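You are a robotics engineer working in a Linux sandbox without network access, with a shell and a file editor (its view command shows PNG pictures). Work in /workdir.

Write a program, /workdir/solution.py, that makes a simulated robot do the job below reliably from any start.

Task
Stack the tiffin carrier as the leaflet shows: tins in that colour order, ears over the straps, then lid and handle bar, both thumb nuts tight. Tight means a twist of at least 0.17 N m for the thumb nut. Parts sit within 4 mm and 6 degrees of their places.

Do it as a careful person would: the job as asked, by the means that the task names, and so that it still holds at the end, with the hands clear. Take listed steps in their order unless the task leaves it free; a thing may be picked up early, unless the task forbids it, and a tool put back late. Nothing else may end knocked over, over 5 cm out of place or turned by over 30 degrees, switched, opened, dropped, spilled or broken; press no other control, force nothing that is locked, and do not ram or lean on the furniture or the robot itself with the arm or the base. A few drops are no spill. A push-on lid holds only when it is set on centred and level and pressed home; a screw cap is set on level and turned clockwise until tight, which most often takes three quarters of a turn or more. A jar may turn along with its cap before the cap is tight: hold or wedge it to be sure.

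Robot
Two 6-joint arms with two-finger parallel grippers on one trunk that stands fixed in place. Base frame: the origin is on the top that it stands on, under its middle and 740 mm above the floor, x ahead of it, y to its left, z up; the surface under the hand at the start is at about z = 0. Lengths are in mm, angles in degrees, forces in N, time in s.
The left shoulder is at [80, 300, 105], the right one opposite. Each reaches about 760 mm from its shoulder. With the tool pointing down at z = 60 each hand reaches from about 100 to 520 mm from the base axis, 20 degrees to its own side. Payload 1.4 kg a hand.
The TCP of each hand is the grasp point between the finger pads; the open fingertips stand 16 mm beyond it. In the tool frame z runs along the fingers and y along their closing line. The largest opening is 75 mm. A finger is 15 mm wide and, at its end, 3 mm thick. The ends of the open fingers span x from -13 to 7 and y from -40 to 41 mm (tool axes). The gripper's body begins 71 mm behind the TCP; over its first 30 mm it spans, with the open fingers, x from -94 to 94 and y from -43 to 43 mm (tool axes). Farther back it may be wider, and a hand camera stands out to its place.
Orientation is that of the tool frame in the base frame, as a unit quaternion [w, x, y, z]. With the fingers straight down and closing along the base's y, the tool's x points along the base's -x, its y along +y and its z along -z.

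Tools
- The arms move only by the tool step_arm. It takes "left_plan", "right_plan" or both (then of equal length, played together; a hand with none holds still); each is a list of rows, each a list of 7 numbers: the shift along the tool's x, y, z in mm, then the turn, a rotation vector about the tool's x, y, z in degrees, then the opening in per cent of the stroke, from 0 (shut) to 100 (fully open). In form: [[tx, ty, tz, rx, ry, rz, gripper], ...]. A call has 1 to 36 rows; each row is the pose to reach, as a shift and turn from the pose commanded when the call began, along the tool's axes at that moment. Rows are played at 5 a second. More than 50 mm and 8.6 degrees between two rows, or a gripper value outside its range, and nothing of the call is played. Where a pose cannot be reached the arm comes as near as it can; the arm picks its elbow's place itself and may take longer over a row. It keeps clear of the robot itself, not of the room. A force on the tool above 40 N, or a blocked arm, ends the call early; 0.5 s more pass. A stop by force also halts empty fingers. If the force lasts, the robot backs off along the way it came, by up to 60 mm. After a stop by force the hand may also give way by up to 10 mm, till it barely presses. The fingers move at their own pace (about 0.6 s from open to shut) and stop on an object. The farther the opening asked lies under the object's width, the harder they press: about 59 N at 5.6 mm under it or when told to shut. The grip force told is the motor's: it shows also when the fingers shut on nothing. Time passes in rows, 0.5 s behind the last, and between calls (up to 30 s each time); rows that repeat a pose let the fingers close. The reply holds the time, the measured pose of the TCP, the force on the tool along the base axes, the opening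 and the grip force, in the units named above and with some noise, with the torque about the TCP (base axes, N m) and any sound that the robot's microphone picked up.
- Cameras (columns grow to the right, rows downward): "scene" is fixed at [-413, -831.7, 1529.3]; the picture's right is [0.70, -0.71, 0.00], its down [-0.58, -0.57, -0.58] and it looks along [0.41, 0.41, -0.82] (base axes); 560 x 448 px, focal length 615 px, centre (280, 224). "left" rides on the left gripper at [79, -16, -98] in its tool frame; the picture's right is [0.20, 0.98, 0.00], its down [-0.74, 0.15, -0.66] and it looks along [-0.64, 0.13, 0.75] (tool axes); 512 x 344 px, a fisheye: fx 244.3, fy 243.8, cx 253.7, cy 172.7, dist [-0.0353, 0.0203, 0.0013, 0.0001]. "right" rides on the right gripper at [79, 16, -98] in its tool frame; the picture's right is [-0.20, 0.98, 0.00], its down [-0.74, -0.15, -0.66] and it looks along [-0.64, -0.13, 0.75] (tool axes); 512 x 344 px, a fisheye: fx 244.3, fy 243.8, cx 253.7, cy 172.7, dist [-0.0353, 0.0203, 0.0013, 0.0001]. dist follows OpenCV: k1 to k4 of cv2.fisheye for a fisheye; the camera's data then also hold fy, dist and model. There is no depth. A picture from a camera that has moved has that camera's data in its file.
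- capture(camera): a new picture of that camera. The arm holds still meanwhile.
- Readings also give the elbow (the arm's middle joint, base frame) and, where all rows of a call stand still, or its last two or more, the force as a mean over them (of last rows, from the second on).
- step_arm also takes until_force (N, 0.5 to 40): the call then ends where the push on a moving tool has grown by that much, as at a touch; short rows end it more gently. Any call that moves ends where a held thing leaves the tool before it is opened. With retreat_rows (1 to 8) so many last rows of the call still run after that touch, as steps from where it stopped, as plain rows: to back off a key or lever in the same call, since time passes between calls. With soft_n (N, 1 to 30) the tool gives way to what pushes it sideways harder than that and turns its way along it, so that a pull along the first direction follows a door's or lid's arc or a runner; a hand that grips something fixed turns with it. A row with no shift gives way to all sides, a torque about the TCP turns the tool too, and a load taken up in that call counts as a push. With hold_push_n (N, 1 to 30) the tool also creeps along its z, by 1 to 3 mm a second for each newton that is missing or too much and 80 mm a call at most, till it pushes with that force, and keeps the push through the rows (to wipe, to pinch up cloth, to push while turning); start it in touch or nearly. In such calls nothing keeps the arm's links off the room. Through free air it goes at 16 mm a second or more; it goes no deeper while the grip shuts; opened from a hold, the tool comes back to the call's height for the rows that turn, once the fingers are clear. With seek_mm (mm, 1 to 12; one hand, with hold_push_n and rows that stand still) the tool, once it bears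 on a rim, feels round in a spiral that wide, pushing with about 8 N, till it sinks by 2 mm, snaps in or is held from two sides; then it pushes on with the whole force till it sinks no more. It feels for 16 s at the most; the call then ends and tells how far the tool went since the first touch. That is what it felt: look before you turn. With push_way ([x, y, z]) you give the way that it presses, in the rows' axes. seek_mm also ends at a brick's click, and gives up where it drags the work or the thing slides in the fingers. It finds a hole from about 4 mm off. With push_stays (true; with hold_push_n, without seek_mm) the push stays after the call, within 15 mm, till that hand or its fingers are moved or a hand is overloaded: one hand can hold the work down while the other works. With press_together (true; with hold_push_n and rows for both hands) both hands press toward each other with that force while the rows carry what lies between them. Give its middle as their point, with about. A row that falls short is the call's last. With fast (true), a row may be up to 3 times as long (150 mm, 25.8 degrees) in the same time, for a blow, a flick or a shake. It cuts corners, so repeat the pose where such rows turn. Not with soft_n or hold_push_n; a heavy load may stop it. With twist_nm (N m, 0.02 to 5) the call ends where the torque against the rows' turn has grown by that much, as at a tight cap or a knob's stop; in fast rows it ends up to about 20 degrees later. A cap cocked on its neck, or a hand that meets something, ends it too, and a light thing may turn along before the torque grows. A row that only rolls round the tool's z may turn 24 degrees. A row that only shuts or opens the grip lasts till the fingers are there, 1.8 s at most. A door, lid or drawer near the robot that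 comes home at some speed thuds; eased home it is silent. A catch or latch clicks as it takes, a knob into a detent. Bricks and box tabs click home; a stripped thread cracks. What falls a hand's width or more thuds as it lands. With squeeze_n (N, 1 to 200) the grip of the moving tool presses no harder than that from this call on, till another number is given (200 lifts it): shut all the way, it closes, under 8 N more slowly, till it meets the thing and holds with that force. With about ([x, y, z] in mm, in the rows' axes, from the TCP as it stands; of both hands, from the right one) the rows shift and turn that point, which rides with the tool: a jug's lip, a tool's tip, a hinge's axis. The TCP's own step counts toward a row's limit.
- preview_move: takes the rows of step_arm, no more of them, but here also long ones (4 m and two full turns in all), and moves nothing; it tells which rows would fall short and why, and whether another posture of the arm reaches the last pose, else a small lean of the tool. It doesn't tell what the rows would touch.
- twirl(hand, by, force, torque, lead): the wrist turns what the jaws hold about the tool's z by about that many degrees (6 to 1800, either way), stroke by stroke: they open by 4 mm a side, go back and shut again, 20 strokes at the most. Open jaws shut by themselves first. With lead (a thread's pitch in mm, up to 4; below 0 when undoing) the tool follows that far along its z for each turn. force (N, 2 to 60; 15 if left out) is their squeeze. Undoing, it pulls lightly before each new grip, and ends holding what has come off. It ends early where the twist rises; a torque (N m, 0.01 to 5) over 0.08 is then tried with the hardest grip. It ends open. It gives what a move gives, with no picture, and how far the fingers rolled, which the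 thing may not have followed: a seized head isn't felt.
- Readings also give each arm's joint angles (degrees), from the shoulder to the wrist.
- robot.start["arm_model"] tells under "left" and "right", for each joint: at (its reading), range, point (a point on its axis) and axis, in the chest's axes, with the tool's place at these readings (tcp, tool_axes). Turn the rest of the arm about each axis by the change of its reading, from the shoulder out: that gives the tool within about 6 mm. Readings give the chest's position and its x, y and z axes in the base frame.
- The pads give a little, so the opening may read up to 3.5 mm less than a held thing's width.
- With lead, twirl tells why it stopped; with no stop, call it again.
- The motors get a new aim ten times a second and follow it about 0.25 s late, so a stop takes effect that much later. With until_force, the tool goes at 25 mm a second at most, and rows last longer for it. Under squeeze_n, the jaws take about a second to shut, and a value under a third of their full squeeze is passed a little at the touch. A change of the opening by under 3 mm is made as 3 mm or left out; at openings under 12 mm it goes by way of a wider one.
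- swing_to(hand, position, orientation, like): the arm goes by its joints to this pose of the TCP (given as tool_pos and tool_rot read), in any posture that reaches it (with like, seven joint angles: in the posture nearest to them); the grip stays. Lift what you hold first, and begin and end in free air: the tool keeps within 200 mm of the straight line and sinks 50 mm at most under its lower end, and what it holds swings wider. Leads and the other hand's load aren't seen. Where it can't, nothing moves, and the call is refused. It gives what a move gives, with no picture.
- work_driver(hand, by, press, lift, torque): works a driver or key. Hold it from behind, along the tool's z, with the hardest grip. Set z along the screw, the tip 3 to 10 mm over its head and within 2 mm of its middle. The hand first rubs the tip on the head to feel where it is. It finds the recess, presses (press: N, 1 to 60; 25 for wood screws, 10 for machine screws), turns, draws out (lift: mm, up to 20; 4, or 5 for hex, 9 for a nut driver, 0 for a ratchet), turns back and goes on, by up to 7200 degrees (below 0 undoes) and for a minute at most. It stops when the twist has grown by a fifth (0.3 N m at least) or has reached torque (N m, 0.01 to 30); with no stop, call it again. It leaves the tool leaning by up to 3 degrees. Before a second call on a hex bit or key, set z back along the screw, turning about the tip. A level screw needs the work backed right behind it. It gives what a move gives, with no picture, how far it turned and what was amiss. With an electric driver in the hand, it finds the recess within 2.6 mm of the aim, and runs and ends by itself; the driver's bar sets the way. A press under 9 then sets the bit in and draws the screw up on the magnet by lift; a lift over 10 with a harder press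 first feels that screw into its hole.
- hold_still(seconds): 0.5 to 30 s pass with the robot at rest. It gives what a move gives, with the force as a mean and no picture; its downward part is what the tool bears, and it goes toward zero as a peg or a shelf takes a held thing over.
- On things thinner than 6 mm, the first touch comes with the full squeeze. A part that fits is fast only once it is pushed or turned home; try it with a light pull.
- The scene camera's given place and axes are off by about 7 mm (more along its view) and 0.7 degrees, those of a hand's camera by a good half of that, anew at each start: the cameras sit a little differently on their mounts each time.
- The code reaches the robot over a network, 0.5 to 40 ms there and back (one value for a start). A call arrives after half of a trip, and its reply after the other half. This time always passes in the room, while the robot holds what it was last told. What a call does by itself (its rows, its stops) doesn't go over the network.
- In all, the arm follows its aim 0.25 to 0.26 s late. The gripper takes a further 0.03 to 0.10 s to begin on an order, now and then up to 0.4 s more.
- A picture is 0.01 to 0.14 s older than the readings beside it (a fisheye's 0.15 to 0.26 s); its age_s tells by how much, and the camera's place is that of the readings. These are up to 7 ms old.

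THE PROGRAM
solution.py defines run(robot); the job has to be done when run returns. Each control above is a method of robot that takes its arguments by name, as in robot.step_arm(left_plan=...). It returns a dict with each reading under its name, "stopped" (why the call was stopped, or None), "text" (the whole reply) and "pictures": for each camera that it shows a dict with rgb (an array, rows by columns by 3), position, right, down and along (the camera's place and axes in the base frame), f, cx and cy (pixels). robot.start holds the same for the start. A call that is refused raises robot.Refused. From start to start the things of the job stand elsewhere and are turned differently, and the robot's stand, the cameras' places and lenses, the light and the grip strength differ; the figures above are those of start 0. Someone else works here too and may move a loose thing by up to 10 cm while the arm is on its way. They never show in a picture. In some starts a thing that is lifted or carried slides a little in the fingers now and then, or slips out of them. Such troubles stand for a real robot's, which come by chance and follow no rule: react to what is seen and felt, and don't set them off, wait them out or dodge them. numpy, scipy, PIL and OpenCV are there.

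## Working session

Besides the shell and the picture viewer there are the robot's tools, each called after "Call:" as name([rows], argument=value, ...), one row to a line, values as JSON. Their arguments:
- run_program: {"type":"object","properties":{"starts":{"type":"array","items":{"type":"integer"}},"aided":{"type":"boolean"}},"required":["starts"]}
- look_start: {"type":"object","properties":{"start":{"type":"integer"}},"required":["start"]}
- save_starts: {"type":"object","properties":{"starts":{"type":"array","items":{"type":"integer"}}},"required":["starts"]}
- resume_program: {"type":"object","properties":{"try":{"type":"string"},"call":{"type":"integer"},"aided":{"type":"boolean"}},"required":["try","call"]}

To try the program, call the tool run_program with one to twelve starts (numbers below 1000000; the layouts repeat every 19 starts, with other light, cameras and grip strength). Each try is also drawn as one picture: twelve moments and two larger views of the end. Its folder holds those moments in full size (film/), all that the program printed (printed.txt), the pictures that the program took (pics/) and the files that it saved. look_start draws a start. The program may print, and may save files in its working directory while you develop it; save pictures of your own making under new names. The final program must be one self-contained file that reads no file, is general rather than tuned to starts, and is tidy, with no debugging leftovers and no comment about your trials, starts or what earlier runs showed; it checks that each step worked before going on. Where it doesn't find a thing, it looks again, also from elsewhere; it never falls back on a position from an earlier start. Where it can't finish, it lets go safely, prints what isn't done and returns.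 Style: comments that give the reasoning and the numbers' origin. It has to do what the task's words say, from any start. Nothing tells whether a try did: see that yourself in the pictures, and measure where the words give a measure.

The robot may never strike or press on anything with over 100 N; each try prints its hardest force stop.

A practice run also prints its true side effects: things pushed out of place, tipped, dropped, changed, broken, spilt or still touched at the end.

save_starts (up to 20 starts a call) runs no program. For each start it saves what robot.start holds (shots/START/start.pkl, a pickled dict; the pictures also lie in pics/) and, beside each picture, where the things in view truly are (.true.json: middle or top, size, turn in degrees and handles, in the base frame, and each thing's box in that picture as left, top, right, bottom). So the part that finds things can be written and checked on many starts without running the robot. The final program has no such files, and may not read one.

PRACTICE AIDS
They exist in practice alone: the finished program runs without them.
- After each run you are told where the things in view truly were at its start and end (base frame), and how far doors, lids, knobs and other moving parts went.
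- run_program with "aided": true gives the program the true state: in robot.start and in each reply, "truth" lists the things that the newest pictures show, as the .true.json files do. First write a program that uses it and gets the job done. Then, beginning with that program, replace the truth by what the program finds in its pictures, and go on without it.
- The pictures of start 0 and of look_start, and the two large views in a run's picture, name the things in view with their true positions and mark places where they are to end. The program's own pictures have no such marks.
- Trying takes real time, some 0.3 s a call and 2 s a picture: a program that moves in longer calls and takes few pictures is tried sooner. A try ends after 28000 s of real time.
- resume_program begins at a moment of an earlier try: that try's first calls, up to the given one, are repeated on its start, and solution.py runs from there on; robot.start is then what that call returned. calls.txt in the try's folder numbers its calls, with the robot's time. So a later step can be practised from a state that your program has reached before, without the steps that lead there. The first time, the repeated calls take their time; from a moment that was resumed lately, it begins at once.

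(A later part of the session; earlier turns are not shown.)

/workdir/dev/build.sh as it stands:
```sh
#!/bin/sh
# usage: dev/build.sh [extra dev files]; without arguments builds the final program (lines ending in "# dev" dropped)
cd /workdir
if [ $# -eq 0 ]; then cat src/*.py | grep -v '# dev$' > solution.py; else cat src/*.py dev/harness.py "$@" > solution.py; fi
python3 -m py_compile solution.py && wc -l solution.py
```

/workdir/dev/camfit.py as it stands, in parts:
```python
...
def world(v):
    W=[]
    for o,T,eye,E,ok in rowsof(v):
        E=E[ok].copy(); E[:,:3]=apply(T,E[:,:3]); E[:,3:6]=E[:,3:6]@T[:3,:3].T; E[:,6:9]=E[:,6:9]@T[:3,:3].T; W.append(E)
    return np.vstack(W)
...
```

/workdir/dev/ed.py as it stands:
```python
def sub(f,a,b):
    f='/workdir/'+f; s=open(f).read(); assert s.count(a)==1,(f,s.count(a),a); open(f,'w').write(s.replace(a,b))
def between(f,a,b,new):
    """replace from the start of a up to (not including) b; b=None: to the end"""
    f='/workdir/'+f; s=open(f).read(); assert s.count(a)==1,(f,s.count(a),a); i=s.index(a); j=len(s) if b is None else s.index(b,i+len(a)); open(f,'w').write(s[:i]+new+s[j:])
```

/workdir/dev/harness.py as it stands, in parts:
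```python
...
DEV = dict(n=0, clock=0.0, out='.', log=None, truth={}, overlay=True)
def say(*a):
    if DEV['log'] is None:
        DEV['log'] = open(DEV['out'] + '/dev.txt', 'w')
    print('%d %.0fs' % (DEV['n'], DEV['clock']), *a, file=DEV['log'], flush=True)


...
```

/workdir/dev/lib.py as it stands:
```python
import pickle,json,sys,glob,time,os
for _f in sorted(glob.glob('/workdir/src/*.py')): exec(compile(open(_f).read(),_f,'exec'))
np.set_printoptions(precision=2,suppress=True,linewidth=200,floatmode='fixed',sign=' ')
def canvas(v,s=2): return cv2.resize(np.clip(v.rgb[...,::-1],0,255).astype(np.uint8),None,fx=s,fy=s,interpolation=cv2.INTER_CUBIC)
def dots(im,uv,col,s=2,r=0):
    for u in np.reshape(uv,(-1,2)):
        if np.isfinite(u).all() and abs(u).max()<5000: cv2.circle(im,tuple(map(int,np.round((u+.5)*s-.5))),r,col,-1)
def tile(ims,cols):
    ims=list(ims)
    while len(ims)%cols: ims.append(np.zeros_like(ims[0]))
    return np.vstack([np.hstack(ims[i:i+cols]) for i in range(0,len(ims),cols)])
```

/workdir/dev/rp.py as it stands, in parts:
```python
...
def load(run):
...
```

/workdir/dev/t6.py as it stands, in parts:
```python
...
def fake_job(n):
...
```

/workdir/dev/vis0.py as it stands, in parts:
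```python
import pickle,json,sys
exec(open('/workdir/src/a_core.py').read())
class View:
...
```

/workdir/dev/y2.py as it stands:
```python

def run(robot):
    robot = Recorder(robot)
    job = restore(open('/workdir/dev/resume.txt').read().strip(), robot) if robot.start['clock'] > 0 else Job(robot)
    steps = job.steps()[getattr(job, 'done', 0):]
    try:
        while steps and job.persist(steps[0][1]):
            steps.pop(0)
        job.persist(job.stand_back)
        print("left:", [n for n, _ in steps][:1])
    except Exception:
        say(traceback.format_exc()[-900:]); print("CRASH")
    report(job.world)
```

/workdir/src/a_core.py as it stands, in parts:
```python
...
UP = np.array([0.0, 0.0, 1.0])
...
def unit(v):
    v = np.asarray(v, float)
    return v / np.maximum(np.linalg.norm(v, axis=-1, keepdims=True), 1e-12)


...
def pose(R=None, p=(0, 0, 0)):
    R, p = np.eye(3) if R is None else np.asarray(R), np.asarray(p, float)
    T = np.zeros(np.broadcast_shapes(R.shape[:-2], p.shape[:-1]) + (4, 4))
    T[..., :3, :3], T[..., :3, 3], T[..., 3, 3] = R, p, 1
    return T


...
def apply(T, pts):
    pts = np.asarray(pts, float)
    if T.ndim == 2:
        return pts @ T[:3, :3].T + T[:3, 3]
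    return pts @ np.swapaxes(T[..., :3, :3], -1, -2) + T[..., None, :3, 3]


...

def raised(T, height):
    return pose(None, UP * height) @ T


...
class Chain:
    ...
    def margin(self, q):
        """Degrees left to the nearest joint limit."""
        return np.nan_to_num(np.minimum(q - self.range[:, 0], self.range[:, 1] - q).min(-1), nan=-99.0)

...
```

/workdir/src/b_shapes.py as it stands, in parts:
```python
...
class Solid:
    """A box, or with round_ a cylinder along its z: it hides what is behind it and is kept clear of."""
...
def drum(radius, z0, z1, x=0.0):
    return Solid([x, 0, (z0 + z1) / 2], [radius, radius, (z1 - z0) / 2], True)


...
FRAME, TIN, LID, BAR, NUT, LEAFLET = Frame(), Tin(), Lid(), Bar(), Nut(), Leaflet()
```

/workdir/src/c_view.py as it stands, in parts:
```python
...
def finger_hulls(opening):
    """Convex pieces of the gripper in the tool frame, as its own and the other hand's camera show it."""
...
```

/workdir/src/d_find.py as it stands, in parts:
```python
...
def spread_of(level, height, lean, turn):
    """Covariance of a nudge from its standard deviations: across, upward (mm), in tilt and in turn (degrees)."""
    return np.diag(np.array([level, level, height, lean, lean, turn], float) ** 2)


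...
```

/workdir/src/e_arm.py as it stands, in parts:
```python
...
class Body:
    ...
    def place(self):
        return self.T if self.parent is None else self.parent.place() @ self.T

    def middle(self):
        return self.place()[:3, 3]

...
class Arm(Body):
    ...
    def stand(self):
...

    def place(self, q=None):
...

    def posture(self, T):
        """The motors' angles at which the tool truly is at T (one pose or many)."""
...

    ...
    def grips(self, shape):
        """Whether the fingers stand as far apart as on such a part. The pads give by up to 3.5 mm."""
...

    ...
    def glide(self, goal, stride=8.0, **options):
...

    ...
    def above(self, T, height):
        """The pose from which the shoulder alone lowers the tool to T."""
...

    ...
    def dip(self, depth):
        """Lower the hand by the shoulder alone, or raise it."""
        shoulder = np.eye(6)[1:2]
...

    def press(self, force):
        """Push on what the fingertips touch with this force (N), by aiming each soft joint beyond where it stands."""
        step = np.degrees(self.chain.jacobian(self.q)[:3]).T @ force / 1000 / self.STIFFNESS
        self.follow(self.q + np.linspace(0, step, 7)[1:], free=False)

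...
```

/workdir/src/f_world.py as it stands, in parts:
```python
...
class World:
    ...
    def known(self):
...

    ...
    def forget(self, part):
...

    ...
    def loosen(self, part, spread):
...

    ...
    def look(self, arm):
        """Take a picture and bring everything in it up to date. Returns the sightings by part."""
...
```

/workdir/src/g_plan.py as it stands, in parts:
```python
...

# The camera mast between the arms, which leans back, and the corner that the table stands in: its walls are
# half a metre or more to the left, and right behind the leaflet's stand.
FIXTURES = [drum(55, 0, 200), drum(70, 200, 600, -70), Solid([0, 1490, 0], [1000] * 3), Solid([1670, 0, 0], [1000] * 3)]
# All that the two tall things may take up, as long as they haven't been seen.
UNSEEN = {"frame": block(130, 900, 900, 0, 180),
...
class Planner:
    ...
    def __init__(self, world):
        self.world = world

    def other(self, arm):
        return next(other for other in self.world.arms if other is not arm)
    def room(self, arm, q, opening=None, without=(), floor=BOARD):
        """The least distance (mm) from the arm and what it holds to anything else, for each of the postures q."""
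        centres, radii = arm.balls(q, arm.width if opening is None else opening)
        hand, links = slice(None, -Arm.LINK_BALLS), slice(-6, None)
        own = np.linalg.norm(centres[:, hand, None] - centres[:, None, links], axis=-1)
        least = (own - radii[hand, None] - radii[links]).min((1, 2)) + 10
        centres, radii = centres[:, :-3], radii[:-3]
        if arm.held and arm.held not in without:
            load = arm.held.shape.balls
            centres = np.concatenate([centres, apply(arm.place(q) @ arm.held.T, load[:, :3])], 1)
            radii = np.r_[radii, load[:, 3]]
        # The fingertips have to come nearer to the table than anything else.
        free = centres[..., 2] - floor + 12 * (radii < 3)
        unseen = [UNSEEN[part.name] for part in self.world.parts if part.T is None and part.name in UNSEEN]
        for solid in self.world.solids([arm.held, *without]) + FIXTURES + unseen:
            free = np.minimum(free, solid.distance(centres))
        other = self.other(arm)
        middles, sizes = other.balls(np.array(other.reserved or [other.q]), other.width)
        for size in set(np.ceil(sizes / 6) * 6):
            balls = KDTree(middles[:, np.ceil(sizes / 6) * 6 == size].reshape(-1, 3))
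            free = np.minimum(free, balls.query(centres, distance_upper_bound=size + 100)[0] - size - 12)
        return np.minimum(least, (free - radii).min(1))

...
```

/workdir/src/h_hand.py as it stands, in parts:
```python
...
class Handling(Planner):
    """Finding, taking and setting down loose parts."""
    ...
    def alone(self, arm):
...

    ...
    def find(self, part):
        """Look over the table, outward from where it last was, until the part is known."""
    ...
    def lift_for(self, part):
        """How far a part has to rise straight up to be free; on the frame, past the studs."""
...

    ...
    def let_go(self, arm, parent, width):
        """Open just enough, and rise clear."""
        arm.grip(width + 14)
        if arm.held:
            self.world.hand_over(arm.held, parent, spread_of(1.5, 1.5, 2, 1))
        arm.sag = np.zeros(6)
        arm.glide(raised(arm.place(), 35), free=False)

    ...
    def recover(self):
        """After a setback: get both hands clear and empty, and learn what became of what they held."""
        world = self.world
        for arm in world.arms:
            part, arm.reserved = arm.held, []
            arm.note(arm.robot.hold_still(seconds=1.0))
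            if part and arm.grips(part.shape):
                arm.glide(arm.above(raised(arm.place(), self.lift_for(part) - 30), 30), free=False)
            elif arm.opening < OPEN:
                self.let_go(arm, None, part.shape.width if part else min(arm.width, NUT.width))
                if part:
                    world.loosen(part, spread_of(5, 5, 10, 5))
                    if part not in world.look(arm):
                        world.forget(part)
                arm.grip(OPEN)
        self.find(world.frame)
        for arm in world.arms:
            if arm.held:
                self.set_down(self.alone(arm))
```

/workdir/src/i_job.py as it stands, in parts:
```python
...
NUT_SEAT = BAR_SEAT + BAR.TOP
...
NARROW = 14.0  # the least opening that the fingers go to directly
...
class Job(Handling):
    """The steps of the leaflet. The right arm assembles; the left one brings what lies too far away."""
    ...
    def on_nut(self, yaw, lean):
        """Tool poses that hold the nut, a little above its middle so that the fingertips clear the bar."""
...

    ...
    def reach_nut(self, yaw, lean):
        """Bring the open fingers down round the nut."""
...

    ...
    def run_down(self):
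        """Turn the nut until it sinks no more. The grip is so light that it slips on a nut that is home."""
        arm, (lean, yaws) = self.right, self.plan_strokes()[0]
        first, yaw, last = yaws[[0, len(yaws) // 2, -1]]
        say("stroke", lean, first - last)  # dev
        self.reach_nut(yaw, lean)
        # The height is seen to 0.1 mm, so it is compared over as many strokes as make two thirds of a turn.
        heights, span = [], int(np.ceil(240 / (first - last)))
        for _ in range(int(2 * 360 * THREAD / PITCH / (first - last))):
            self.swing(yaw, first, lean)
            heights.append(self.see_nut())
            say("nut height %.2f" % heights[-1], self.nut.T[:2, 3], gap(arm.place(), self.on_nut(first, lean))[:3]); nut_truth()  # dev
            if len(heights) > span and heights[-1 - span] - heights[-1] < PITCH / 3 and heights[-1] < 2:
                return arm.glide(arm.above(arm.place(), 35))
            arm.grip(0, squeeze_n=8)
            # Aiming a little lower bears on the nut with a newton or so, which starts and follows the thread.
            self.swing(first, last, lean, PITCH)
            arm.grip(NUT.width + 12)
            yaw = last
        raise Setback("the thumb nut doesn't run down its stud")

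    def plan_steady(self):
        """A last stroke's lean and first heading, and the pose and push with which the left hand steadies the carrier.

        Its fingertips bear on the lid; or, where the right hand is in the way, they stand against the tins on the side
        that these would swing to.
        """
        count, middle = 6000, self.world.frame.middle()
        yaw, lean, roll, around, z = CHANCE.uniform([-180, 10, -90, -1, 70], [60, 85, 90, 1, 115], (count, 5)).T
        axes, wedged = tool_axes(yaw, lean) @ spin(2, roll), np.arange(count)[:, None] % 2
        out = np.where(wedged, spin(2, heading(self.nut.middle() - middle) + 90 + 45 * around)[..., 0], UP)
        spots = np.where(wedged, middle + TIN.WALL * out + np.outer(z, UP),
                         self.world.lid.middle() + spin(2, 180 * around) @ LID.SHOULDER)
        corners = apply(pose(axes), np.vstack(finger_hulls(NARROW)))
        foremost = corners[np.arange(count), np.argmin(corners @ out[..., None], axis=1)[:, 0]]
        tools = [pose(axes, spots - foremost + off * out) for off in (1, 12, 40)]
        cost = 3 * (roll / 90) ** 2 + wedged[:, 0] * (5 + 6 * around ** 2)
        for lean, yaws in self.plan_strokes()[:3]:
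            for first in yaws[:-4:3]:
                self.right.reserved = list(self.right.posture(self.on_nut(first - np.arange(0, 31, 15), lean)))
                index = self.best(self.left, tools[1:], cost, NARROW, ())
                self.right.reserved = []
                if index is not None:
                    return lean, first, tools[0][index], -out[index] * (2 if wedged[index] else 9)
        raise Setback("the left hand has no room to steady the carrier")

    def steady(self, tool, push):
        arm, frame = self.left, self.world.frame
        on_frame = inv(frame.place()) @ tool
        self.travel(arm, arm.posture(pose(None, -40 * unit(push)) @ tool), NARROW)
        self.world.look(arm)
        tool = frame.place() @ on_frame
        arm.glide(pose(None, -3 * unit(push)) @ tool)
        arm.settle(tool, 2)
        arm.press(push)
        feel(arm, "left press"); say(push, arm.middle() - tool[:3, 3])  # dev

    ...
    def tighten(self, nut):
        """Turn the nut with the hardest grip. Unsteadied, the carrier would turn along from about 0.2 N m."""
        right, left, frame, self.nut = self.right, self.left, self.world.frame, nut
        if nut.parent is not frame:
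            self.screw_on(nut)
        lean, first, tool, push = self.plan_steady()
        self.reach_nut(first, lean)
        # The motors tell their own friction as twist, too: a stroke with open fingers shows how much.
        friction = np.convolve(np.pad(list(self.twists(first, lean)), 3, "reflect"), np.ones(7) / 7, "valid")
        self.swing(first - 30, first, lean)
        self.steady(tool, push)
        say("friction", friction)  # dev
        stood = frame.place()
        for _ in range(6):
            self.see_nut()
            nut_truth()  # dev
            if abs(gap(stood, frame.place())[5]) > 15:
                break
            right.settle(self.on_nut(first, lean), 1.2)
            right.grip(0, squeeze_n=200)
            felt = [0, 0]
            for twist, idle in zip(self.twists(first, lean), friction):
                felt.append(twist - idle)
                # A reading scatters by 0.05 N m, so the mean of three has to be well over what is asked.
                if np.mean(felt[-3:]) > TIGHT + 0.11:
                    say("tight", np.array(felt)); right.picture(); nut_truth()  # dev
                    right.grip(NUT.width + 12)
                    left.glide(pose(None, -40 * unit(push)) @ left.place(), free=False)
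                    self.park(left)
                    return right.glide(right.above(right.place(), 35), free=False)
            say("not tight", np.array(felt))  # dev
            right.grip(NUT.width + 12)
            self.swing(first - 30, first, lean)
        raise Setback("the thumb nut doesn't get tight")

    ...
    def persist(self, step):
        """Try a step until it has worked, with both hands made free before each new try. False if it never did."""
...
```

```bash
cd /workdir && cat > /tmp/e.py <<'E'
exec(open('/workdir/dev/ed.py').read())
sub('src/i_job.py','''        corners = apply(pose(axes), np.vstack(finger_hulls(NARROW)))
''','''        corners = apply(pose(axes), [corner for corner in np.vstack(finger_hulls(NARROW)) if corner[2] > 0])
''')
sub('src/i_job.py','for off in (1, 12, 40)]','for off in (1, 9, 40)]')
E
python3 /tmp/e.py
cat > dev/t11.py <<'E'
# dry run of the whole job on the kinematic fake
__name__='x'
exec(open('/workdir/dev/t6.py').read())
_s=Job.see_nut
def see_nut(s): s.nut.T[2,3]=max(NUT_SEAT,s.nut.T[2,3]-3); return _s(s)
Job.see_nut=see_nut
_w=Job.twists
def twists(s,*a):
    for t in _w(s,*a): yield 1.0*(s.right.opening==0)
Job.twists=twists
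_l=Handling.let_go
def let_go(s,*a): _l(s,*a); DEV['w']=0
Handling.let_go=let_go
_lo=Job.lower
def lower(s,seat):
    p=s.right.held; _lo(s,seat); p.T=seat.copy()
Job.lower=lower
for n in map(int,sys.argv[1:]):
    job=fake_job(n); t=time.process_time(); say('=====',n)
    steps=job.steps()[2:]
    while steps and job.persist(steps[0][1]): steps.pop(0)
    print(n,[s[0] for s in steps][:1],job.persist(job.stand_back),'%.0fs cpu, %.0fs sim'%(time.process_time()-t,job.right.robot.t),flush=True)
E
export OMP_NUM_THREADS=1 OPENBLAS_NUM_THREADS=1; (timeout 560 python3 dev/t11.py 0 1 2 3 4 5 6 7 8 9 > /tmp/o1 2>&1 &  timeout 560 python3 dev/t11.py 10 11 12 13 14 15 16 17 18 >/tmp/o2 2>&1; wait); cat /tmp/o1 /tmp/o2 | uniq -c | cut -c1-200
```

```text
      1 Setback: there is no clear way for the left arm.
     13 Setback: a straight move lies beyond the arm's reach.
      1 0 ['tighten the first nut'] False 17s cpu, 326s sim
      7 Setback: a straight move lies beyond the arm's reach.
      1 1 [] False 23s cpu, 403s sim
      1 Setback: there is no clear way for the left arm.
     13 Setback: a straight move lies beyond the arm's reach.
      1 2 ['tighten the first nut'] False 17s cpu, 355s sim
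      7 Setback: a straight move lies beyond the arm's reach.
      1 3 [] False 17s cpu, 378s sim
      7 Setback: a straight move lies beyond the arm's reach.
      1 4 [] False 17s cpu, 381s sim
      1 Setback: there is no clear way for the left arm.
     13 Setback: a straight move lies beyond the arm's reach.
      1 5 ['tighten the first nut'] False 16s cpu, 324s sim
      1 Setback: there is no clear way for the left arm.
     13 Setback: a straight move lies beyond the arm's reach.
      1 6 ['tighten the first nut'] False 20s cpu, 331s sim
      7 Setback: a straight move lies beyond the arm's reach.
      1 7 [] False 20s cpu, 387s sim
      7 Setback: a straight move lies beyond the arm's reach.
      1 8 [] False 17s cpu, 390s sim
      7 Setback: a straight move lies beyond the arm's reach.
      1 9 [] False 16s cpu, 390s sim
      7 Setback: a straight move lies beyond the arm's reach.
      1 10 [] False 19s cpu, 395s sim
      7 Setback: a straight move lies beyond the arm's reach.
      1 11 [] False 18s cpu, 392s sim
      1 Setback: there is no clear way for the left arm.
     13 Setback: a straight move lies beyond the arm's reach.
      1 12 ['tighten the second nut'] False 20s cpu, 388s sim
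      7 Setback: a straight move lies beyond the arm's reach.
      1 13 [] False 16s cpu, 379s sim
      7 Setback: the left hand can't take the thumb nut where it lies.
      1 14 ['screw on the first nut'] True 19s cpu, 235s sim
      1 Setback: there is no clear way for the left arm.
     13 Setback: a straight move lies beyond the arm's reach.
      1 15 ['tighten the first nut'] False 22s cpu, 347s sim
      1 Setback: there is no clear way for the left arm.
     13 Setback: a straight move lies beyond the arm's reach.
      1 16 ['tighten the first nut'] False 16s cpu, 342s sim
      1 Setback: there is no clear way for the left arm.
     13 Setback: a straight move lies beyond the arm's reach.
      1 17 ['tighten the first nut'] False 15s cpu, 343s sim
      1 Setback: there is no clear way for the left arm.
     13 Setback: a straight move lies beyond the arm's reach.
      1 18 ['tighten the first nut'] False 17s cpu, 354s sim
```

```bash
cd /workdir && cat > /tmp/e.py <<'E'
exec(open('/workdir/dev/ed.py').read())
sub('src/e_arm.py','''    def press(self, force):''','''    def rise(self, height):
        """Straight up; but by the shoulder alone where the tool can't keep its turn up there."""
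        goal = raised(self.place(), height)
        if min(self.chain.margin(self.q), self.chain.margin(self.posture(goal))) > 2:
            self.glide(goal, free=False)
        else:
            self.dip(-height)

    def press(self, force):''')
sub('src/h_hand.py','arm.glide(raised(arm.place(), 35), free=False)','arm.rise(35)')
between('src/h_hand.py','            if part and arm.grips(part.shape):\n                arm.glide(arm.above','        self.find(world.frame)','''            if part and arm.grips(part.shape):
                arm.rise(self.lift_for(part))
            elif part:
                self.let_go(arm, None, part.shape.width)
                world.loosen(part, spread_of(5, 5, 10, 5))
                if part not in world.look(arm):
                    world.forget(part)
            elif self.room(arm, arm.q[None])[0] < 15:
                self.let_go(arm, None, min(arm.width, NUT.width))
''')
sub('src/i_job.py','''        lean, first, tool, push = self.plan_steady()
        self.reach_nut(first, lean)''','''        lean, first, tool, push = self.plan_steady()
        self.steady(tool, push)
        self.reach_nut(first, lean)''')
sub('src/i_job.py','''        self.steady(tool, push)
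        say("friction"''','''        say("friction"''')
sub('src/i_job.py','arm, frame = self.left, self.world.frame\n','arm, frame = self.alone(self.left), self.world.frame\n')
between('src/i_job.py','                    left.glide(pose(None, -40','            say("not tight"','''                    right.rise(35)
                    self.alone(left).glide(shifted(left.place(), -40 * unit(push)), free=False)
                    return
''')
sub('src/i_job.py','pose(None, -40 * unit(push)) @ tool','shifted(tool, -40 * unit(push))')
sub('src/i_job.py','pose(None, -3 * unit(push)) @ tool','shifted(tool, -3 * unit(push))')
sub('src/a_core.py','''def raised(T, height):
    return pose(None, UP * height) @ T''','''def shifted(T, step):
    return pose(None, step) @ T


def raised(T, height):
    return shifted(T, UP * height)''')
sub('src/i_job.py','''                self.right.reserved = list(self.right.posture(self.on_nut(first - np.arange(0, 31, 15), lean)))
''','''                stroke = self.on_nut(first - np.arange(0, 31, 15), lean)
                self.right.reserved = list(self.right.posture(np.array([self.right.above(stroke[0], 35), *stroke])))
''')
sub('src/i_job.py','return arm.glide(arm.above(arm.place(), 35))','return arm.rise(35)')
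E
python3 /tmp/e.py
export OMP_NUM_THREADS=1 OPENBLAS_NUM_THREADS=1; (timeout 560 python3 dev/t11.py 0 1 2 3 4 5 6 7 8 9 > /tmp/o1 2>&1 &  timeout 560 python3 dev/t11.py 10 11 12 13 14 15 16 17 18 >/tmp/o2 2>&1; wait); cat /tmp/o1 /tmp/o2 | uniq -c | cut -c1-200; grep -h -A3 '"thumb nut"' shots/14/pics/*scene*.true.json | head -c 600; python3 -c "
import json,glob
for n in (1,4,13,14):
  for t in json.load(open(glob.glob(f'/workdir/shots/{n}/pics/*scene*.true.json')[0]))['things']:
    if t['name'] in('thumb nut','parts board'): print(n,{k:v for k,v in t.items() if k!='box'})
"
```

```text
      1 0 [] True 15s cpu, 377s sim
      1 1 [] True 17s cpu, 411s sim
      1 2 [] True 20s cpu, 408s sim
      1 3 [] True 19s cpu, 387s sim
      1 4 [] True 17s cpu, 411s sim
      1 5 [] True 17s cpu, 374s sim
      1 6 [] True 18s cpu, 385s sim
      1 7 [] True 17s cpu, 389s sim
      1 8 [] True 18s cpu, 403s sim
      1 9 [] True 16s cpu, 405s sim
      1 10 [] True 19s cpu, 405s sim
      1 11 [] True 20s cpu, 398s sim
      1 12 [] True 16s cpu, 405s sim
      1 13 [] True 15s cpu, 385s sim
      7 Setback: the left hand can't take the thumb nut where it lies.
      1 14 ['screw on the first nut'] True 18s cpu, 235s sim
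      1 15 [] True 18s cpu, 396s sim
      1 16 [] True 17s cpu, 385s sim
      1 17 [] True 16s cpu, 396s sim
      1 18 [] True 20s cpu, 404s sim
{"time_s": 0.0, "things": [{"name": "tiffin carrier frame", "centre": [382.0, -67.0, 86.0], "size": [153.0, 126.0, 173.0], "yaw": -91.0, "tilt": 0, "foot_top_z": [0.0, 173.0], "box": [335, 147, 418, 267]}, {"name": "tiffin tin", "centre": [420.0, -255.0, 31.0], "size": [150.0, 120.0, 45.0], "yaw": -90.0, "tilt": 0, "foot_top_z": [8.0, 53.0], "box": [458, 271, 518, 322]}, {"name": "tiffin tin", "centre": [245.0, 167.0, 31.0], "size": [150.0, 120.0, 45.0], "yaw": -96.0, "tilt": 0, "foot_top_z": [8.0, 53.0], "box": [195, 160, 261, 223]}, {"name": "tiffin tin", "centre": [394.0, 151.0, 31.0], "siz1 {'name': 'thumb nut', 'centre': [276.0, 214.0, 11.0], 'size': [25.0, 25.0, 14.0], 'yaw': 4.0, 'tilt': 43, 'foot_top_z': [-4.0, 26.0]}
1 {'name': 'thumb nut', 'centre': [341.0, 221.0, 12.0], 'size': [25.0, 25.0, 14.0], 'yaw': -6.0, 'tilt': 90, 'foot_top_z': [-5.0, 28.0]}
1 {'name': 'parts board', 'centre': [294.0, -409.0, 4.0], 'size': [170.0, 290.0, 8.0], 'yaw': -88.0, 'tilt': 0, 'foot_top_z': [0.0, 8.0]}
1 {'name': 'parts board', 'centre': [304.0, 67.0, 4.0], 'size': [280.0, 290.0, 8.0], 'yaw': -90.0, 'tilt': 0, 'foot_top_z': [0.0, 8.0]}
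4 {'name': 'thumb nut', 'centre': [317.0, 275.0, 12.0], 'size': [25.0, 25.0, 14.0], 'yaw': -174.0, 'tilt': 90, 'foot_top_z': [-5.0, 28.0]}
4 {'name': 'thumb nut', 'centre': [327.0, 199.0, 15.0], 'size': [25.0, 25.0, 14.0], 'yaw': 72.0, 'tilt': 0, 'foot_top_z': [8.0, 22.0]}
4 {'name': 'parts board', 'centre': [357.0, -340.0, 4.0], 'size': [170.0, 290.0, 8.0], 'yaw': -96.0, 'tilt': 0, 'foot_top_z': [0.0, 8.0]}
4 {'name': 'parts board', 'centre': [317.0, 121.0, 4.0], 'size': [280.0, 290.0, 8.0], 'yaw': -91.0, 'tilt': 0, 'foot_top_z': [0.0, 8.0]}
13 {'name': 'thumb nut', 'centre': [335.0, 223.0, 15.0], 'size': [25.0, 25.0, 14.0], 'yaw': 131.0, 'tilt': 0, 'foot_top_z': [8.0, 22.0]}
13 {'name': 'thumb nut', 'centre': [398.0, 274.0, 12.0], 'size': [25.0, 25.0, 14.0], 'yaw': 180.0, 'tilt': 90, 'foot_top_z': [-5.0, 28.0]}
13 {'name': 'parts board', 'centre': [316.0, -352.0, 4.0], 'size': [170.0, 290.0, 8.0], 'yaw': -89.0, 'tilt': 0, 'foot_top_z': [0.0, 8.0]}
13 {'name': 'parts board', 'centre': [285.0, 131.0, 4.0], 'size': [280.0, 290.0, 8.0], 'yaw': -95.0, 'tilt': 0, 'foot_top_z': [0.0, 8.0]}
14 {'name': 'thumb nut', 'centre': [309.0, 376.0, 12.0], 'size': [25.0, 25.0, 14.0], 'yaw': -2.0, 'tilt': 90, 'foot_top_z': [-5.0, 28.0]}
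14 {'name': 'thumb nut', 'centre': [430.0, 328.0, 15.0], 'size': [25.0, 25.0, 14.0], 'yaw': 78.0, 'tilt': 0, 'foot_top_z': [8.0, 22.0]}
14 {'name': 'parts board', 'centre': [345.0, -254.0, 4.0], 'size': [170.0, 290.0, 8.0], 'yaw': -90.0, 'tilt': 0, 'foot_top_z': [0.0, 8.0]}
14 {'name': 'parts board', 'centre': [326.0, 219.0, 4.0], 'size': [280.0, 290.0, 8.0], 'yaw': -96.0, 'tilt': 0, 'foot_top_z': [0.0, 8.0]}
```

```bash
cd /workdir && cat > /tmp/e.py <<'E'
exec(open('/workdir/dev/ed.py').read())
between('src/g_plan.py','# The camera mast between','# All that the two','''# The camera mast between the arms, which leans back, and the wall right behind the leaflet's stand.
FIXTURES = [drum(55, 0, 200), drum(70, 200, 600, -70), Solid([1670, 0, 0], [1000] * 3)]
''')
sub('src/g_plan.py','''        self.world = world

''','''        self.world, self.free_left = world, 490.0

    def side_wall(self):
        """The table stands in a corner. Its left wall is half a metre off at least, and a hand's length past any part."""
        lying = [part.middle()[1] + 170 for part in self.world.known() if part.parent is None]
        self.free_left = max([self.free_left, *lying])
        return Solid([0, self.free_left + 1000, 0], [1000] * 3)

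''')
sub('src/g_plan.py','+ FIXTURES + unseen:','+ FIXTURES + unseen + [self.side_wall()]:')
E
python3 /tmp/e.py; export OMP_NUM_THREADS=1 OPENBLAS_NUM_THREADS=1; python3 dev/t11.py 14; dev/build.sh dev/y2.py
```

```text
14 [] True 19s cpu, 423s sim
2250 solution.py
```

Call:
run_program(starts=[0,1,5,14], aided=true)

```text
start 0: the program ran to its end; ended at 1070 s after 737 calls; force stops 0; side effects: none; picture: runs/024_start0/film.png
truly, at the start (base frame, mm): tiffin carrier frame middle [351.0, -191.0, 86.0], turned -84.0 degrees; tiffin tin middle [432.0, -391.0, 31.0], turned 103.0 degrees; tiffin tin middle [236.0, 26.0, 31.0], turned -97.0 degrees; tiffin tin middle [385.0, 7.0, 31.0], turned -97.0 degrees; tiffin lid middle [256.0, -385.0, 22.0], turned 64.0 degrees; handle bar middle [456.0, 129.0, 30.0], turned 162.0 degrees; thumb nut middle [330.0, 177.0, 15.0], turned 58.0 degrees; thumb nut middle [472.0, 192.0, 15.0], turned -29.0 degrees; parts board middle [344.0, -402.0, 4.0], turned -87.0 degrees; tiffin carrier leaflet middle [622.0, -220.0, 133.0], turned -90.0 degrees; parts board middle [318.0, 76.0, 4.0], turned -97.0 degrees; ribbon spool middle [667.0, 435.0, 15.0], turned 90.0 degrees; face towel middle [451.0, -608.0, 24.0], its own corners [[440.0, -542.0, 18.0], [481.0, -619.0, 3.0], [481.0, -547.0, 22.0], [351.0, -703.0, 4.0]], 24% lying open
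truly, at the end (base frame, mm): tiffin carrier frame middle [312.0, -172.0, 86.0], turned -143.0 degrees; tiffin tin middle [312.0, -172.0, 31.0], turned 37.0 degrees; tiffin tin middle [312.0, -172.0, 72.0], turned -143.0 degrees; tiffin tin middle [311.0, -172.0, 113.0], turned -142.0 degrees; tiffin lid middle [311.0, -172.0, 143.0], turned 48.0 degrees; handle bar middle [312.0, -172.0, 179.0], turned 37.0 degrees; thumb nut middle [367.0, -131.0, 170.0], turned -80.0 degrees; thumb nut middle [340.0, -266.0, 7.0], turned 107.0 degrees; parts board middle [344.0, -402.0, 4.0], turned -87.0 degrees; face towel middle [451.0, -608.0, 24.0], its own corners [[440.0, -542.0, 18.0], [481.0, -619.0, 3.0], [481.0, -547.0, 22.0], [351.0, -703.0, 4.0]], 24% lying open; parts board middle [318.0, 76.0, 4.0], turned -97.0 degrees; ribbon spool middle [667.0, 435.0, 15.0], turned 90.0 degrees; gift napkin middle [461.0, -778.0, 18.0], its own corners [[406.0, -854.0, 25.0], [506.0, -819.0, 2.0], [506.0, -820.0, 20.0], [362.0, -774.0, 5.0]], 22% lying open
Setback: the right arm stopped (stopped in row 10 (right hand): the held thing left the tool; the commanded pose is now the measured one).
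Setback: the right arm stopped (stopped in row 11 (right hand): the held thing left the tool; the commanded pose is now the measured one).
Setback: the right arm stopped (stopped in row 13 (right hand): the held thing left the tool; the commanded pose is now the measured one).
Setback: the right arm stopped (stopped in row 14 (right hand): the held thing left the tool; the commanded pose is now the measured one).
Setback: the thumb nut didn't come along.
Setback: the thumb nut didn't come along.
Setback: the thumb nut doesn't sit right.
Setback: it isn't clear how the thumb nut lies.
Setback: the hand has no room to turn the thumb nut.
Setback: the hand has no room to turn the thumb nut.
Setback: the hand has no room to turn the thumb nut.
left: ['screw on the second nut']

start 1: the program ran to its end; ended at 1288 s after 916 calls; force stops 0; side effects: none; picture: runs/024_start1/film.png
truly, at the start (base frame, mm): tiffin carrier frame middle [339.0, -197.0, 86.0], turned 156.0 degrees; tiffin tin middle [369.0, -407.0, 31.0], turned -88.0 degrees; tiffin tin middle [192.0, 18.0, 31.0], turned 97.0 degrees; tiffin tin middle [379.0, 7.0, 31.0], turned -90.0 degrees; tiffin lid middle [176.0, -427.0, 22.0], turned -167.0 degrees; handle bar middle [441.0, 192.0, 30.0], turned -85.0 degrees; thumb nut middle [276.0, 214.0, 11.0], turned 4.0 degrees; thumb nut middle [341.0, 221.0, 12.0], turned -6.0 degrees; tiffin carrier leaflet middle [575.0, -213.0, 133.0], turned -89.0 degrees; parts board middle [294.0, -409.0, 4.0], turned -88.0 degrees; parts board middle [304.0, 67.0, 4.0], turned -90.0 degrees; ribbon spool middle [617.0, 435.0, 15.0], turned 90.0 degrees; face towel middle [401.0, -608.0, 24.0], its own corners [[390.0, -542.0, 18.0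], [431.0, -619.0, 3.0], [431.0, -547.0, 22.0], [301.0, -703.0, 4.0]], 24% lying open
truly, at the end (base frame, mm): tiffin carrier frame middle [338.0, -194.0, 86.0], turned 145.0 degrees; tiffin tin middle [339.0, -194.0, 31.0], turned -35.0 degrees; tiffin tin middle [339.0, -195.0, 72.0], turned -35.0 degrees; tiffin tin middle [338.0, -195.0, 113.0], turned 145.0 degrees; tiffin lid middle [339.0, -196.0, 143.0], turned -147.0 degrees; handle bar middle [339.0, -195.0, 179.0], turned 145.0 degrees; thumb nut middle [394.0, -233.0, 170.0], turned -85.0 degrees; thumb nut middle [282.0, -155.0, 170.0], turned 56.0 degrees; parts board middle [295.0, -409.0, 4.0], turned -88.0 degrees; face towel middle [401.0, -608.0, 24.0], its own corners [[390.0, -542.0, 18.0], [431.0, -619.0, 3.0], [431.0, -547.0, 22.0], [301.0, -703.0, 4.0]], 24% lying open; parts board middle [304.0, 67.0, 4.0], turned -90.0 degrees; gift napkin middle [411.0, -778.0, 18.0], its own corners [[356.0, -854.0, 25.0], [456.0, -819.0, 2.0], [456.0, -820.0, 20.0], [312.0, -774.0, 5.0]], 22% lying open; tiffin carrier leaflet middle [575.0, -213.0, 133.0], turned -89.0 degrees
Setback: the lid is no longer in the hand.
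Setback: the handle bar is no longer in the hand.
Setback: the left hand can't take the thumb nut where it lies.
Setback: the right arm stopped (stopped in row 18 (right hand): the held thing left the tool; the commanded pose is now the measured one).
left: []

start 5: the program ran to its end; ended at 815 s after 557 calls; force stops 0; side effects: none; picture: runs/024_start5/film.png
truly, at the start (base frame, mm): tiffin carrier frame middle [328.0, -185.0, 86.0], turned -84.0 degrees; tiffin tin middle [375.0, -442.0, 31.0], turned -178.0 degrees; tiffin tin middle [191.0, 10.0, 31.0], turned 175.0 degrees; tiffin tin middle [377.0, 0.0, 31.0], turned -90.0 degrees; tiffin lid middle [183.0, -400.0, 22.0], turned 4.0 degrees; handle bar middle [257.0, 216.0, 29.0], turned -87.0 degrees; thumb nut middle [326.0, 163.0, 15.0], turned 128.0 degrees; thumb nut middle [423.0, 143.0, 15.0], turned -22.0 degrees; tiffin carrier leaflet middle [575.0, -213.0, 133.0], turned -92.0 degrees; parts board middle [296.0, -415.0, 4.0], turned -89.0 degrees; parts board middle [302.0, 60.0, 4.0], turned -90.0 degrees; ribbon spool middle [617.0, 435.0, 15.0], turned 90.0 degrees; face towel middle [401.0, -608.0, 24.0], its own corners [[390.0, -542.0, 18.0], [431.0, -619.0, 3.0], [431.0, -547.0, 22.0], [301.0, -703.0, 4.0]], 24% lying open
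truly, at the end (base frame, mm): tiffin carrier frame middle [320.0, -183.0, 86.0], turned -95.0 degrees; tiffin tin middle [320.0, -182.0, 31.0], turned -95.0 degrees; tiffin tin middle [320.0, -183.0, 72.0], turned 85.0 degrees; tiffin tin middle [320.0, -183.0, 113.0], turned -95.0 degrees; tiffin lid middle [322.0, -183.0, 143.0], turned -5.0 degrees; handle bar middle [320.0, -182.0, 179.0], turned -95.0 degrees; thumb nut middle [326.0, -115.0, 170.0], turned 74.0 degrees; thumb nut middle [423.0, 143.0, 15.0], turned -23.0 degrees; parts board middle [296.0, -415.0, 4.0], turned -89.0 degrees; face towel middle [401.0, -608.0, 24.0], its own corners [[390.0, -542.0, 18.0], [431.0, -619.0, 3.0], [431.0, -547.0, 22.0], [301.0, -703.0, 4.0]], 24% lying open; ribbon spool middle [617.0, 435.0, 15.0], turned 90.0 degrees; parts board middle [302.0, 60.0, 4.0], turned -90.0 degrees; gift napkin middle [411.0, -778.0, 18.0], its own corners [[356.0, -854.0, 25.0], [456.0, -819.0, 2.0], [456.0, -820.0, 20.0], [312.0, -774.0, 5.0]], 22% lying open
Setback: the right arm stopped (stopped in row 16 (right hand): the held thing left the tool; the commanded pose is now the measured one).
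Setback: the right arm stopped (stopped in row 11 (right hand): the held thing left the tool; the commanded pose is now the measured one).
Setback: the right arm stopped (stopped in row 18 (right hand): the held thing left the tool; the commanded pose is now the measured one).
Setback: the right arm stopped (stopped in row 6 (right hand): the held thing left the tool; the commanded pose is now the measured one).
Setback: the right arm stopped (stopped in row 13 (right hand): the held thing left the tool; the commanded pose is now the measured one).
Setback: the right arm stopped (stopped in row 7 (right hand): the held thing left the tool; the commanded pose is now the measured one).
Setback: the right arm stopped (stopped in row 14 (right hand): the held thing left the tool; the commanded pose is now the measured one).
left: ['screw on the first nut']

start 14: the program ran to its end; ended at 1364 s after 931 calls; force stops 0; side effects: none; picture: runs/024_start14/film.png
truly, at the start (base frame, mm): tiffin carrier frame middle [382.0, -67.0, 86.0], turned -91.0 degrees; tiffin tin middle [420.0, -255.0, 31.0], turned -90.0 degrees; tiffin tin middle [245.0, 167.0, 31.0], turned -96.0 degrees; tiffin tin middle [394.0, 151.0, 31.0], turned -96.0 degrees; tiffin lid middle [259.0, -265.0, 22.0], turned 18.0 degrees; handle bar middle [407.0, 265.0, 30.0], turned 177.0 degrees; thumb nut middle [309.0, 376.0, 12.0], turned -2.0 degrees; thumb nut middle [430.0, 328.0, 15.0], turned 78.0 degrees; parts board middle [345.0, -254.0, 4.0], turned -90.0 degrees; parts board middle [326.0, 219.0, 4.0], turned -96.0 degrees; face towel middle [451.0, -458.0, 24.0], its own corners [[440.0, -392.0, 18.0], [481.0, -469.0, 3.0], [481.0, -397.0, 22.0], [351.0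, -553.0, 4.0]], 24% lying open; tiffin carrier leaflet middle [611.0, -38.0, 133.0], turned -91.0 degrees; gift napkin middle [461.0, -628.0, 18.0], its own corners [[406.0, -704.0, 25.0], [506.0, -669.0, 2.0], [506.0, -670.0, 20.0], [362.0, -624.0, 5.0]], 22% lying open; ribbon spool middle [677.0, -595.0, 15.0], turned 90.0 degrees
truly, at the end (base frame, mm): tiffin carrier frame middle [385.0, -68.0, 86.0], turned -108.0 degrees; tiffin tin middle [386.0, -68.0, 31.0], turned -108.0 degrees; tiffin tin middle [386.0, -69.0, 72.0], turned -108.0 degrees; tiffin tin middle [386.0, -68.0, 113.0], turned -109.0 degrees; tiffin lid middle [388.0, -67.0, 143.0], turned 65.0 degrees; handle bar middle [386.0, -67.0, 179.0], turned 71.0 degrees; thumb nut middle [407.0, -3.0, 170.0], turned 122.0 degrees; thumb nut middle [364.0, -133.0, 170.0], turned -69.0 degrees; face towel middle [451.0, -458.0, 24.0], its own corners [[440.0, -392.0, 18.0], [481.0, -469.0, 3.0], [481.0, -397.0, 22.0], [351.0, -553.0, 4.0]], 24% lying open; parts board middle [326.0, 219.0, 4.0], turned -96.0 degrees; gift napkin middle [461.0, -628.0, 18.0], its own corners [[406.0, -704.0, 25.0], [506.0, -669.0, 2.0], [506.0, -670.0, 20.0], [362.0, -624.0, 5.0]], 22% lying open; parts board middle [345.0, -254.0, 4.0], turned -90.0 degrees
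Setback: the thumb nut isn't where it was.
Setback: the right arm stopped (stopped in row 11 (right hand): the held thing left the tool; the commanded pose is now the measured one).
Setback: the right arm stopped (stopped in row 12 (right hand): the held thing left the tool; the commanded pose is now the measured one).
Setback: the right arm stopped (stopped in row 13 (right hand): the held thing left the tool; the commanded pose is now the measured one).
Setback: the right arm stopped (stopped in row 7 (right hand): the held thing left the tool; the commanded pose is now the measured one).
Setback: the right arm stopped (stopped in row 7 (right hand): the held thing left the tool; the commanded pose is now the measured one).
Setback: the left arm stopped (stopped in row 6 (left hand): the arm was blocked (hand on something outside); the commanded pose is now the measured one).
Setback: the left arm stopped (stopped in row 6 (left hand): the arm was blocked (hand on something outside); the commanded pose is now the measured one).
left: []
```

```bash
cd /workdir; grep -v " look \|TRUTH\| best \|settle" runs/024_start5/dev.txt | sed -n '/CHECKPOINT 7/,$p' | cut -c1-150 | head -75
```

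```text
266 319s CHECKPOINT 7
290 356s closed thumb nut 23.8 55.1 [ 1.98 -0.68 -0.34 -0.12  0.31  0.16]
293 358s in hand [ 0.70  1.01 -0.15 -0.08 -0.46 -0.01] [1.13 0.67 0.90 1.23 1.11 0.51] sag [-0.00 -0.05  0.00 -0.05 -0.01 -0.01]
307 371s aim [1.7, 1.0, 2.1, 2.8, 1.1, 1.7, 0.9] h 4.3
308 372s dipped [0.00 0.00] [-1.00  0.06 -3.96] [0.2, 0.0, -0.4]
310 373s   seen [ 0.43 -0.69 -4.02]
313 375s   down [-0.79  0.72 -0.79  0.08  0.36 -0.05] [3.5, 1.7, 2.3]
320 382s   sits thumb nut True [-0.52  0.33 -0.95  0.07  0.30 -0.17] rise -0.9
320 382s stroke 22 120.0
327 391s nut height 4.66 [68.39 -0.33] [-0.46 -1.18 -1.65]
333 403s nut height 4.43 [68.34 -0.22] [-1.34 -0.13 -0.94]
339 416s nut height 4.29 [68.32 -0.08] [-1.43 -0.32 -1.76]
345 427s nut height 4.08 [68.32  0.00] [-1.29  0.49 -1.39]
351 439s nut height 3.85 [68.33  0.05] [-1.04  0.49 -0.88]
357 451s nut height 3.63 [68.33  0.08] [-1.02 -0.43 -1.13]
363 464s nut height 3.29 [68.33  0.03] [-1.46 -0.26 -1.23]
369 476s nut height 3.03 [68.32  0.02] [-1.06 -0.03 -1.07]
375 487s nut height 2.76 [68.31 -0.05] [-0.90 -0.08 -0.79]
381 499s nut height 2.50 [68.30 -0.09] [-0.98  0.78 -0.51]
387 511s nut height 2.26 [68.26 -0.19] [-0.54 -0.45 -0.86]
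393 524s nut height 1.98 [68.24 -0.22] [-0.43  0.26 -1.36]
399 536s nut height 1.77 [68.23 -0.18] [-1.36 -0.22 -0.89]
405 548s nut height 1.59 [68.25 -0.04] [-0.90  1.52 -1.04]
411 561s nut height 1.40 [68.25 -0.15] [-1.06 -0.21 -0.50]
417 572s nut height 1.14 [68.25 -0.16] [-0.96 -0.13 -1.02]
423 585s nut height 0.87 [68.27 -0.18] [-1.01  0.32 -0.84]
429 598s nut height 0.51 [68.24 -0.28] [-1.06  0.82 -1.49]
435 609s nut height 0.27 [68.24 -0.26] [-0.30 -1.05 -1.69]
437 616s NOTE step_arm {'stopped': 'stopped in row 16 (right hand): the held thing left the tool; the commanded pose is now the measured one', 'stoppe
437 616s SETBACK the right arm stopped (stopped in row 16 (right hand): the held thing left the tool; the commanded pose is now the measured one) ['sc
442 623s stroke 28 135.0
449 632s nut height 0.18 [68.29 -0.18] [-1.05 -0.73 -0.70]
451 637s NOTE step_arm {'stopped': 'stopped in row 11 (right hand): the held thing left the tool; the commanded pose is now the measured one', 'stoppe
451 637s SETBACK the right arm stopped (stopped in row 11 (right hand): the held thing left the tool; the commanded pose is now the measured one) ['sc
456 644s stroke 28 135.0
463 652s nut height 0.15 [68.35 -0.24] [-0.58 -0.95 -1.32]
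465 659s NOTE step_arm {'stopped': 'stopped in row 18 (right hand): the held thing left the tool; the commanded pose is now the measured one', 'stoppe
465 659s SETBACK the right arm stopped (stopped in row 18 (right hand): the held thing left the tool; the commanded pose is now the measured one) ['sc
470 665s stroke 28 135.0
477 674s nut height -0.05 [68.35 -0.25] [-1.36 -1.56 -1.25]
479 678s NOTE step_arm {'stopped': 'stopped in row 6 (right hand): the held thing left the tool; the commanded pose is now the measured one', 'stopped
479 678s SETBACK the right arm stopped (stopped in row 6 (right hand): the held thing left the tool; the commanded pose is now the measured one) ['scr
484 685s stroke 28 135.0
491 693s nut height -0.02 [68.40 -0.17] [ 0.34 -1.51 -1.51]
497 707s nut height -0.18 [68.39 -0.17] [-0.44 -0.64 -1.08]
499 712s NOTE step_arm {'stopped': 'stopped in row 13 (right hand): the held thing left the tool; the commanded pose is now the measured one', 'stoppe
499 712s SETBACK the right arm stopped (stopped in row 13 (right hand): the held thing left the tool; the commanded pose is now the measured one) ['sc
504 719s stroke 22 127.5
511 727s nut height 0.10 [68.30 -0.08] [-1.00 -0.84 -1.55]
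517 739s nut height 0.10 [68.29 -0.11] [-1.65 -0.39 -1.27]
523 752s nut height -0.26 [68.79 -4.38] [-0.37 -3.77 -0.33]
529 765s nut height -0.35 [68.86 -4.26] [-2.32  1.02 -0.37]
531 770s NOTE step_arm {'stopped': 'stopped in row 7 (right hand): the held thing left the tool; the commanded pose is now the measured one', 'stopped
531 770s SETBACK the right arm stopped (stopped in row 7 (right hand): the held thing left the tool; the commanded pose is now the measured one) ['scr
536 776s stroke 28 135.0
543 785s nut height -0.07 [68.55 -1.03] [-0.49 -0.73 -1.43]
549 798s nut height -0.12 [68.59 -1.08] [-0.75 -0.26 -0.06]
551 805s NOTE step_arm {'stopped': 'stopped in row 14 (right hand): the held thing left the tool; the commanded pose is now the measured one', 'stoppe
551 805s SETBACK the right arm stopped (stopped in row 14 (right hand): the held thing left the tool; the commanded pose is now the measured one) ['sc
557 815s CHECKPOINT 8
557 815s right stand [-3.53  1.24 -1.53 -0.11 -0.85 -0.03] off [-0.04  0.00 -0.02 -0.16  1.28 -0.85] bend [0.00 0.05 0.03 0.50 0.93 0.54] cam [ 79.43 
557 815s left stand [-2.43  3.49 -2.72  0.12 -1.02  0.14] off [ 0.20 -0.01  0.21  0.06  0.10  0.91] bend [0.00 0.05 0.08 0.28 0.42 0.51] cam [ 78.71 -
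557 815s tin ([318.7, -177.8, 48.8], 91.9, 0.1)
557 815s tin ([319.1, -176.7, 7.9], 91.6, 0.5)
557 815s tin ([319.1, -177.1, 89.8], 91.7, 0.1)
557 815s lid ([320.3, -177.4, 128.9], -4.8, 0.4)
557 815s frame ([318.9, -177.6, -0.2], 91.4, 0.2)
557 815s leaflet ([473.0, -204.4, 0.5], -1.9, 0.1)
557 815s handle bar ([318.9, -176.4, 157.3], 90.8, 0.2)
557 815s thumb nut ([317.8, -108.8, 162.6], -102.3, 0.2)
557 815s thumb nut ([416.3, 147.6, 7.8], -84.8, 0.5)
```

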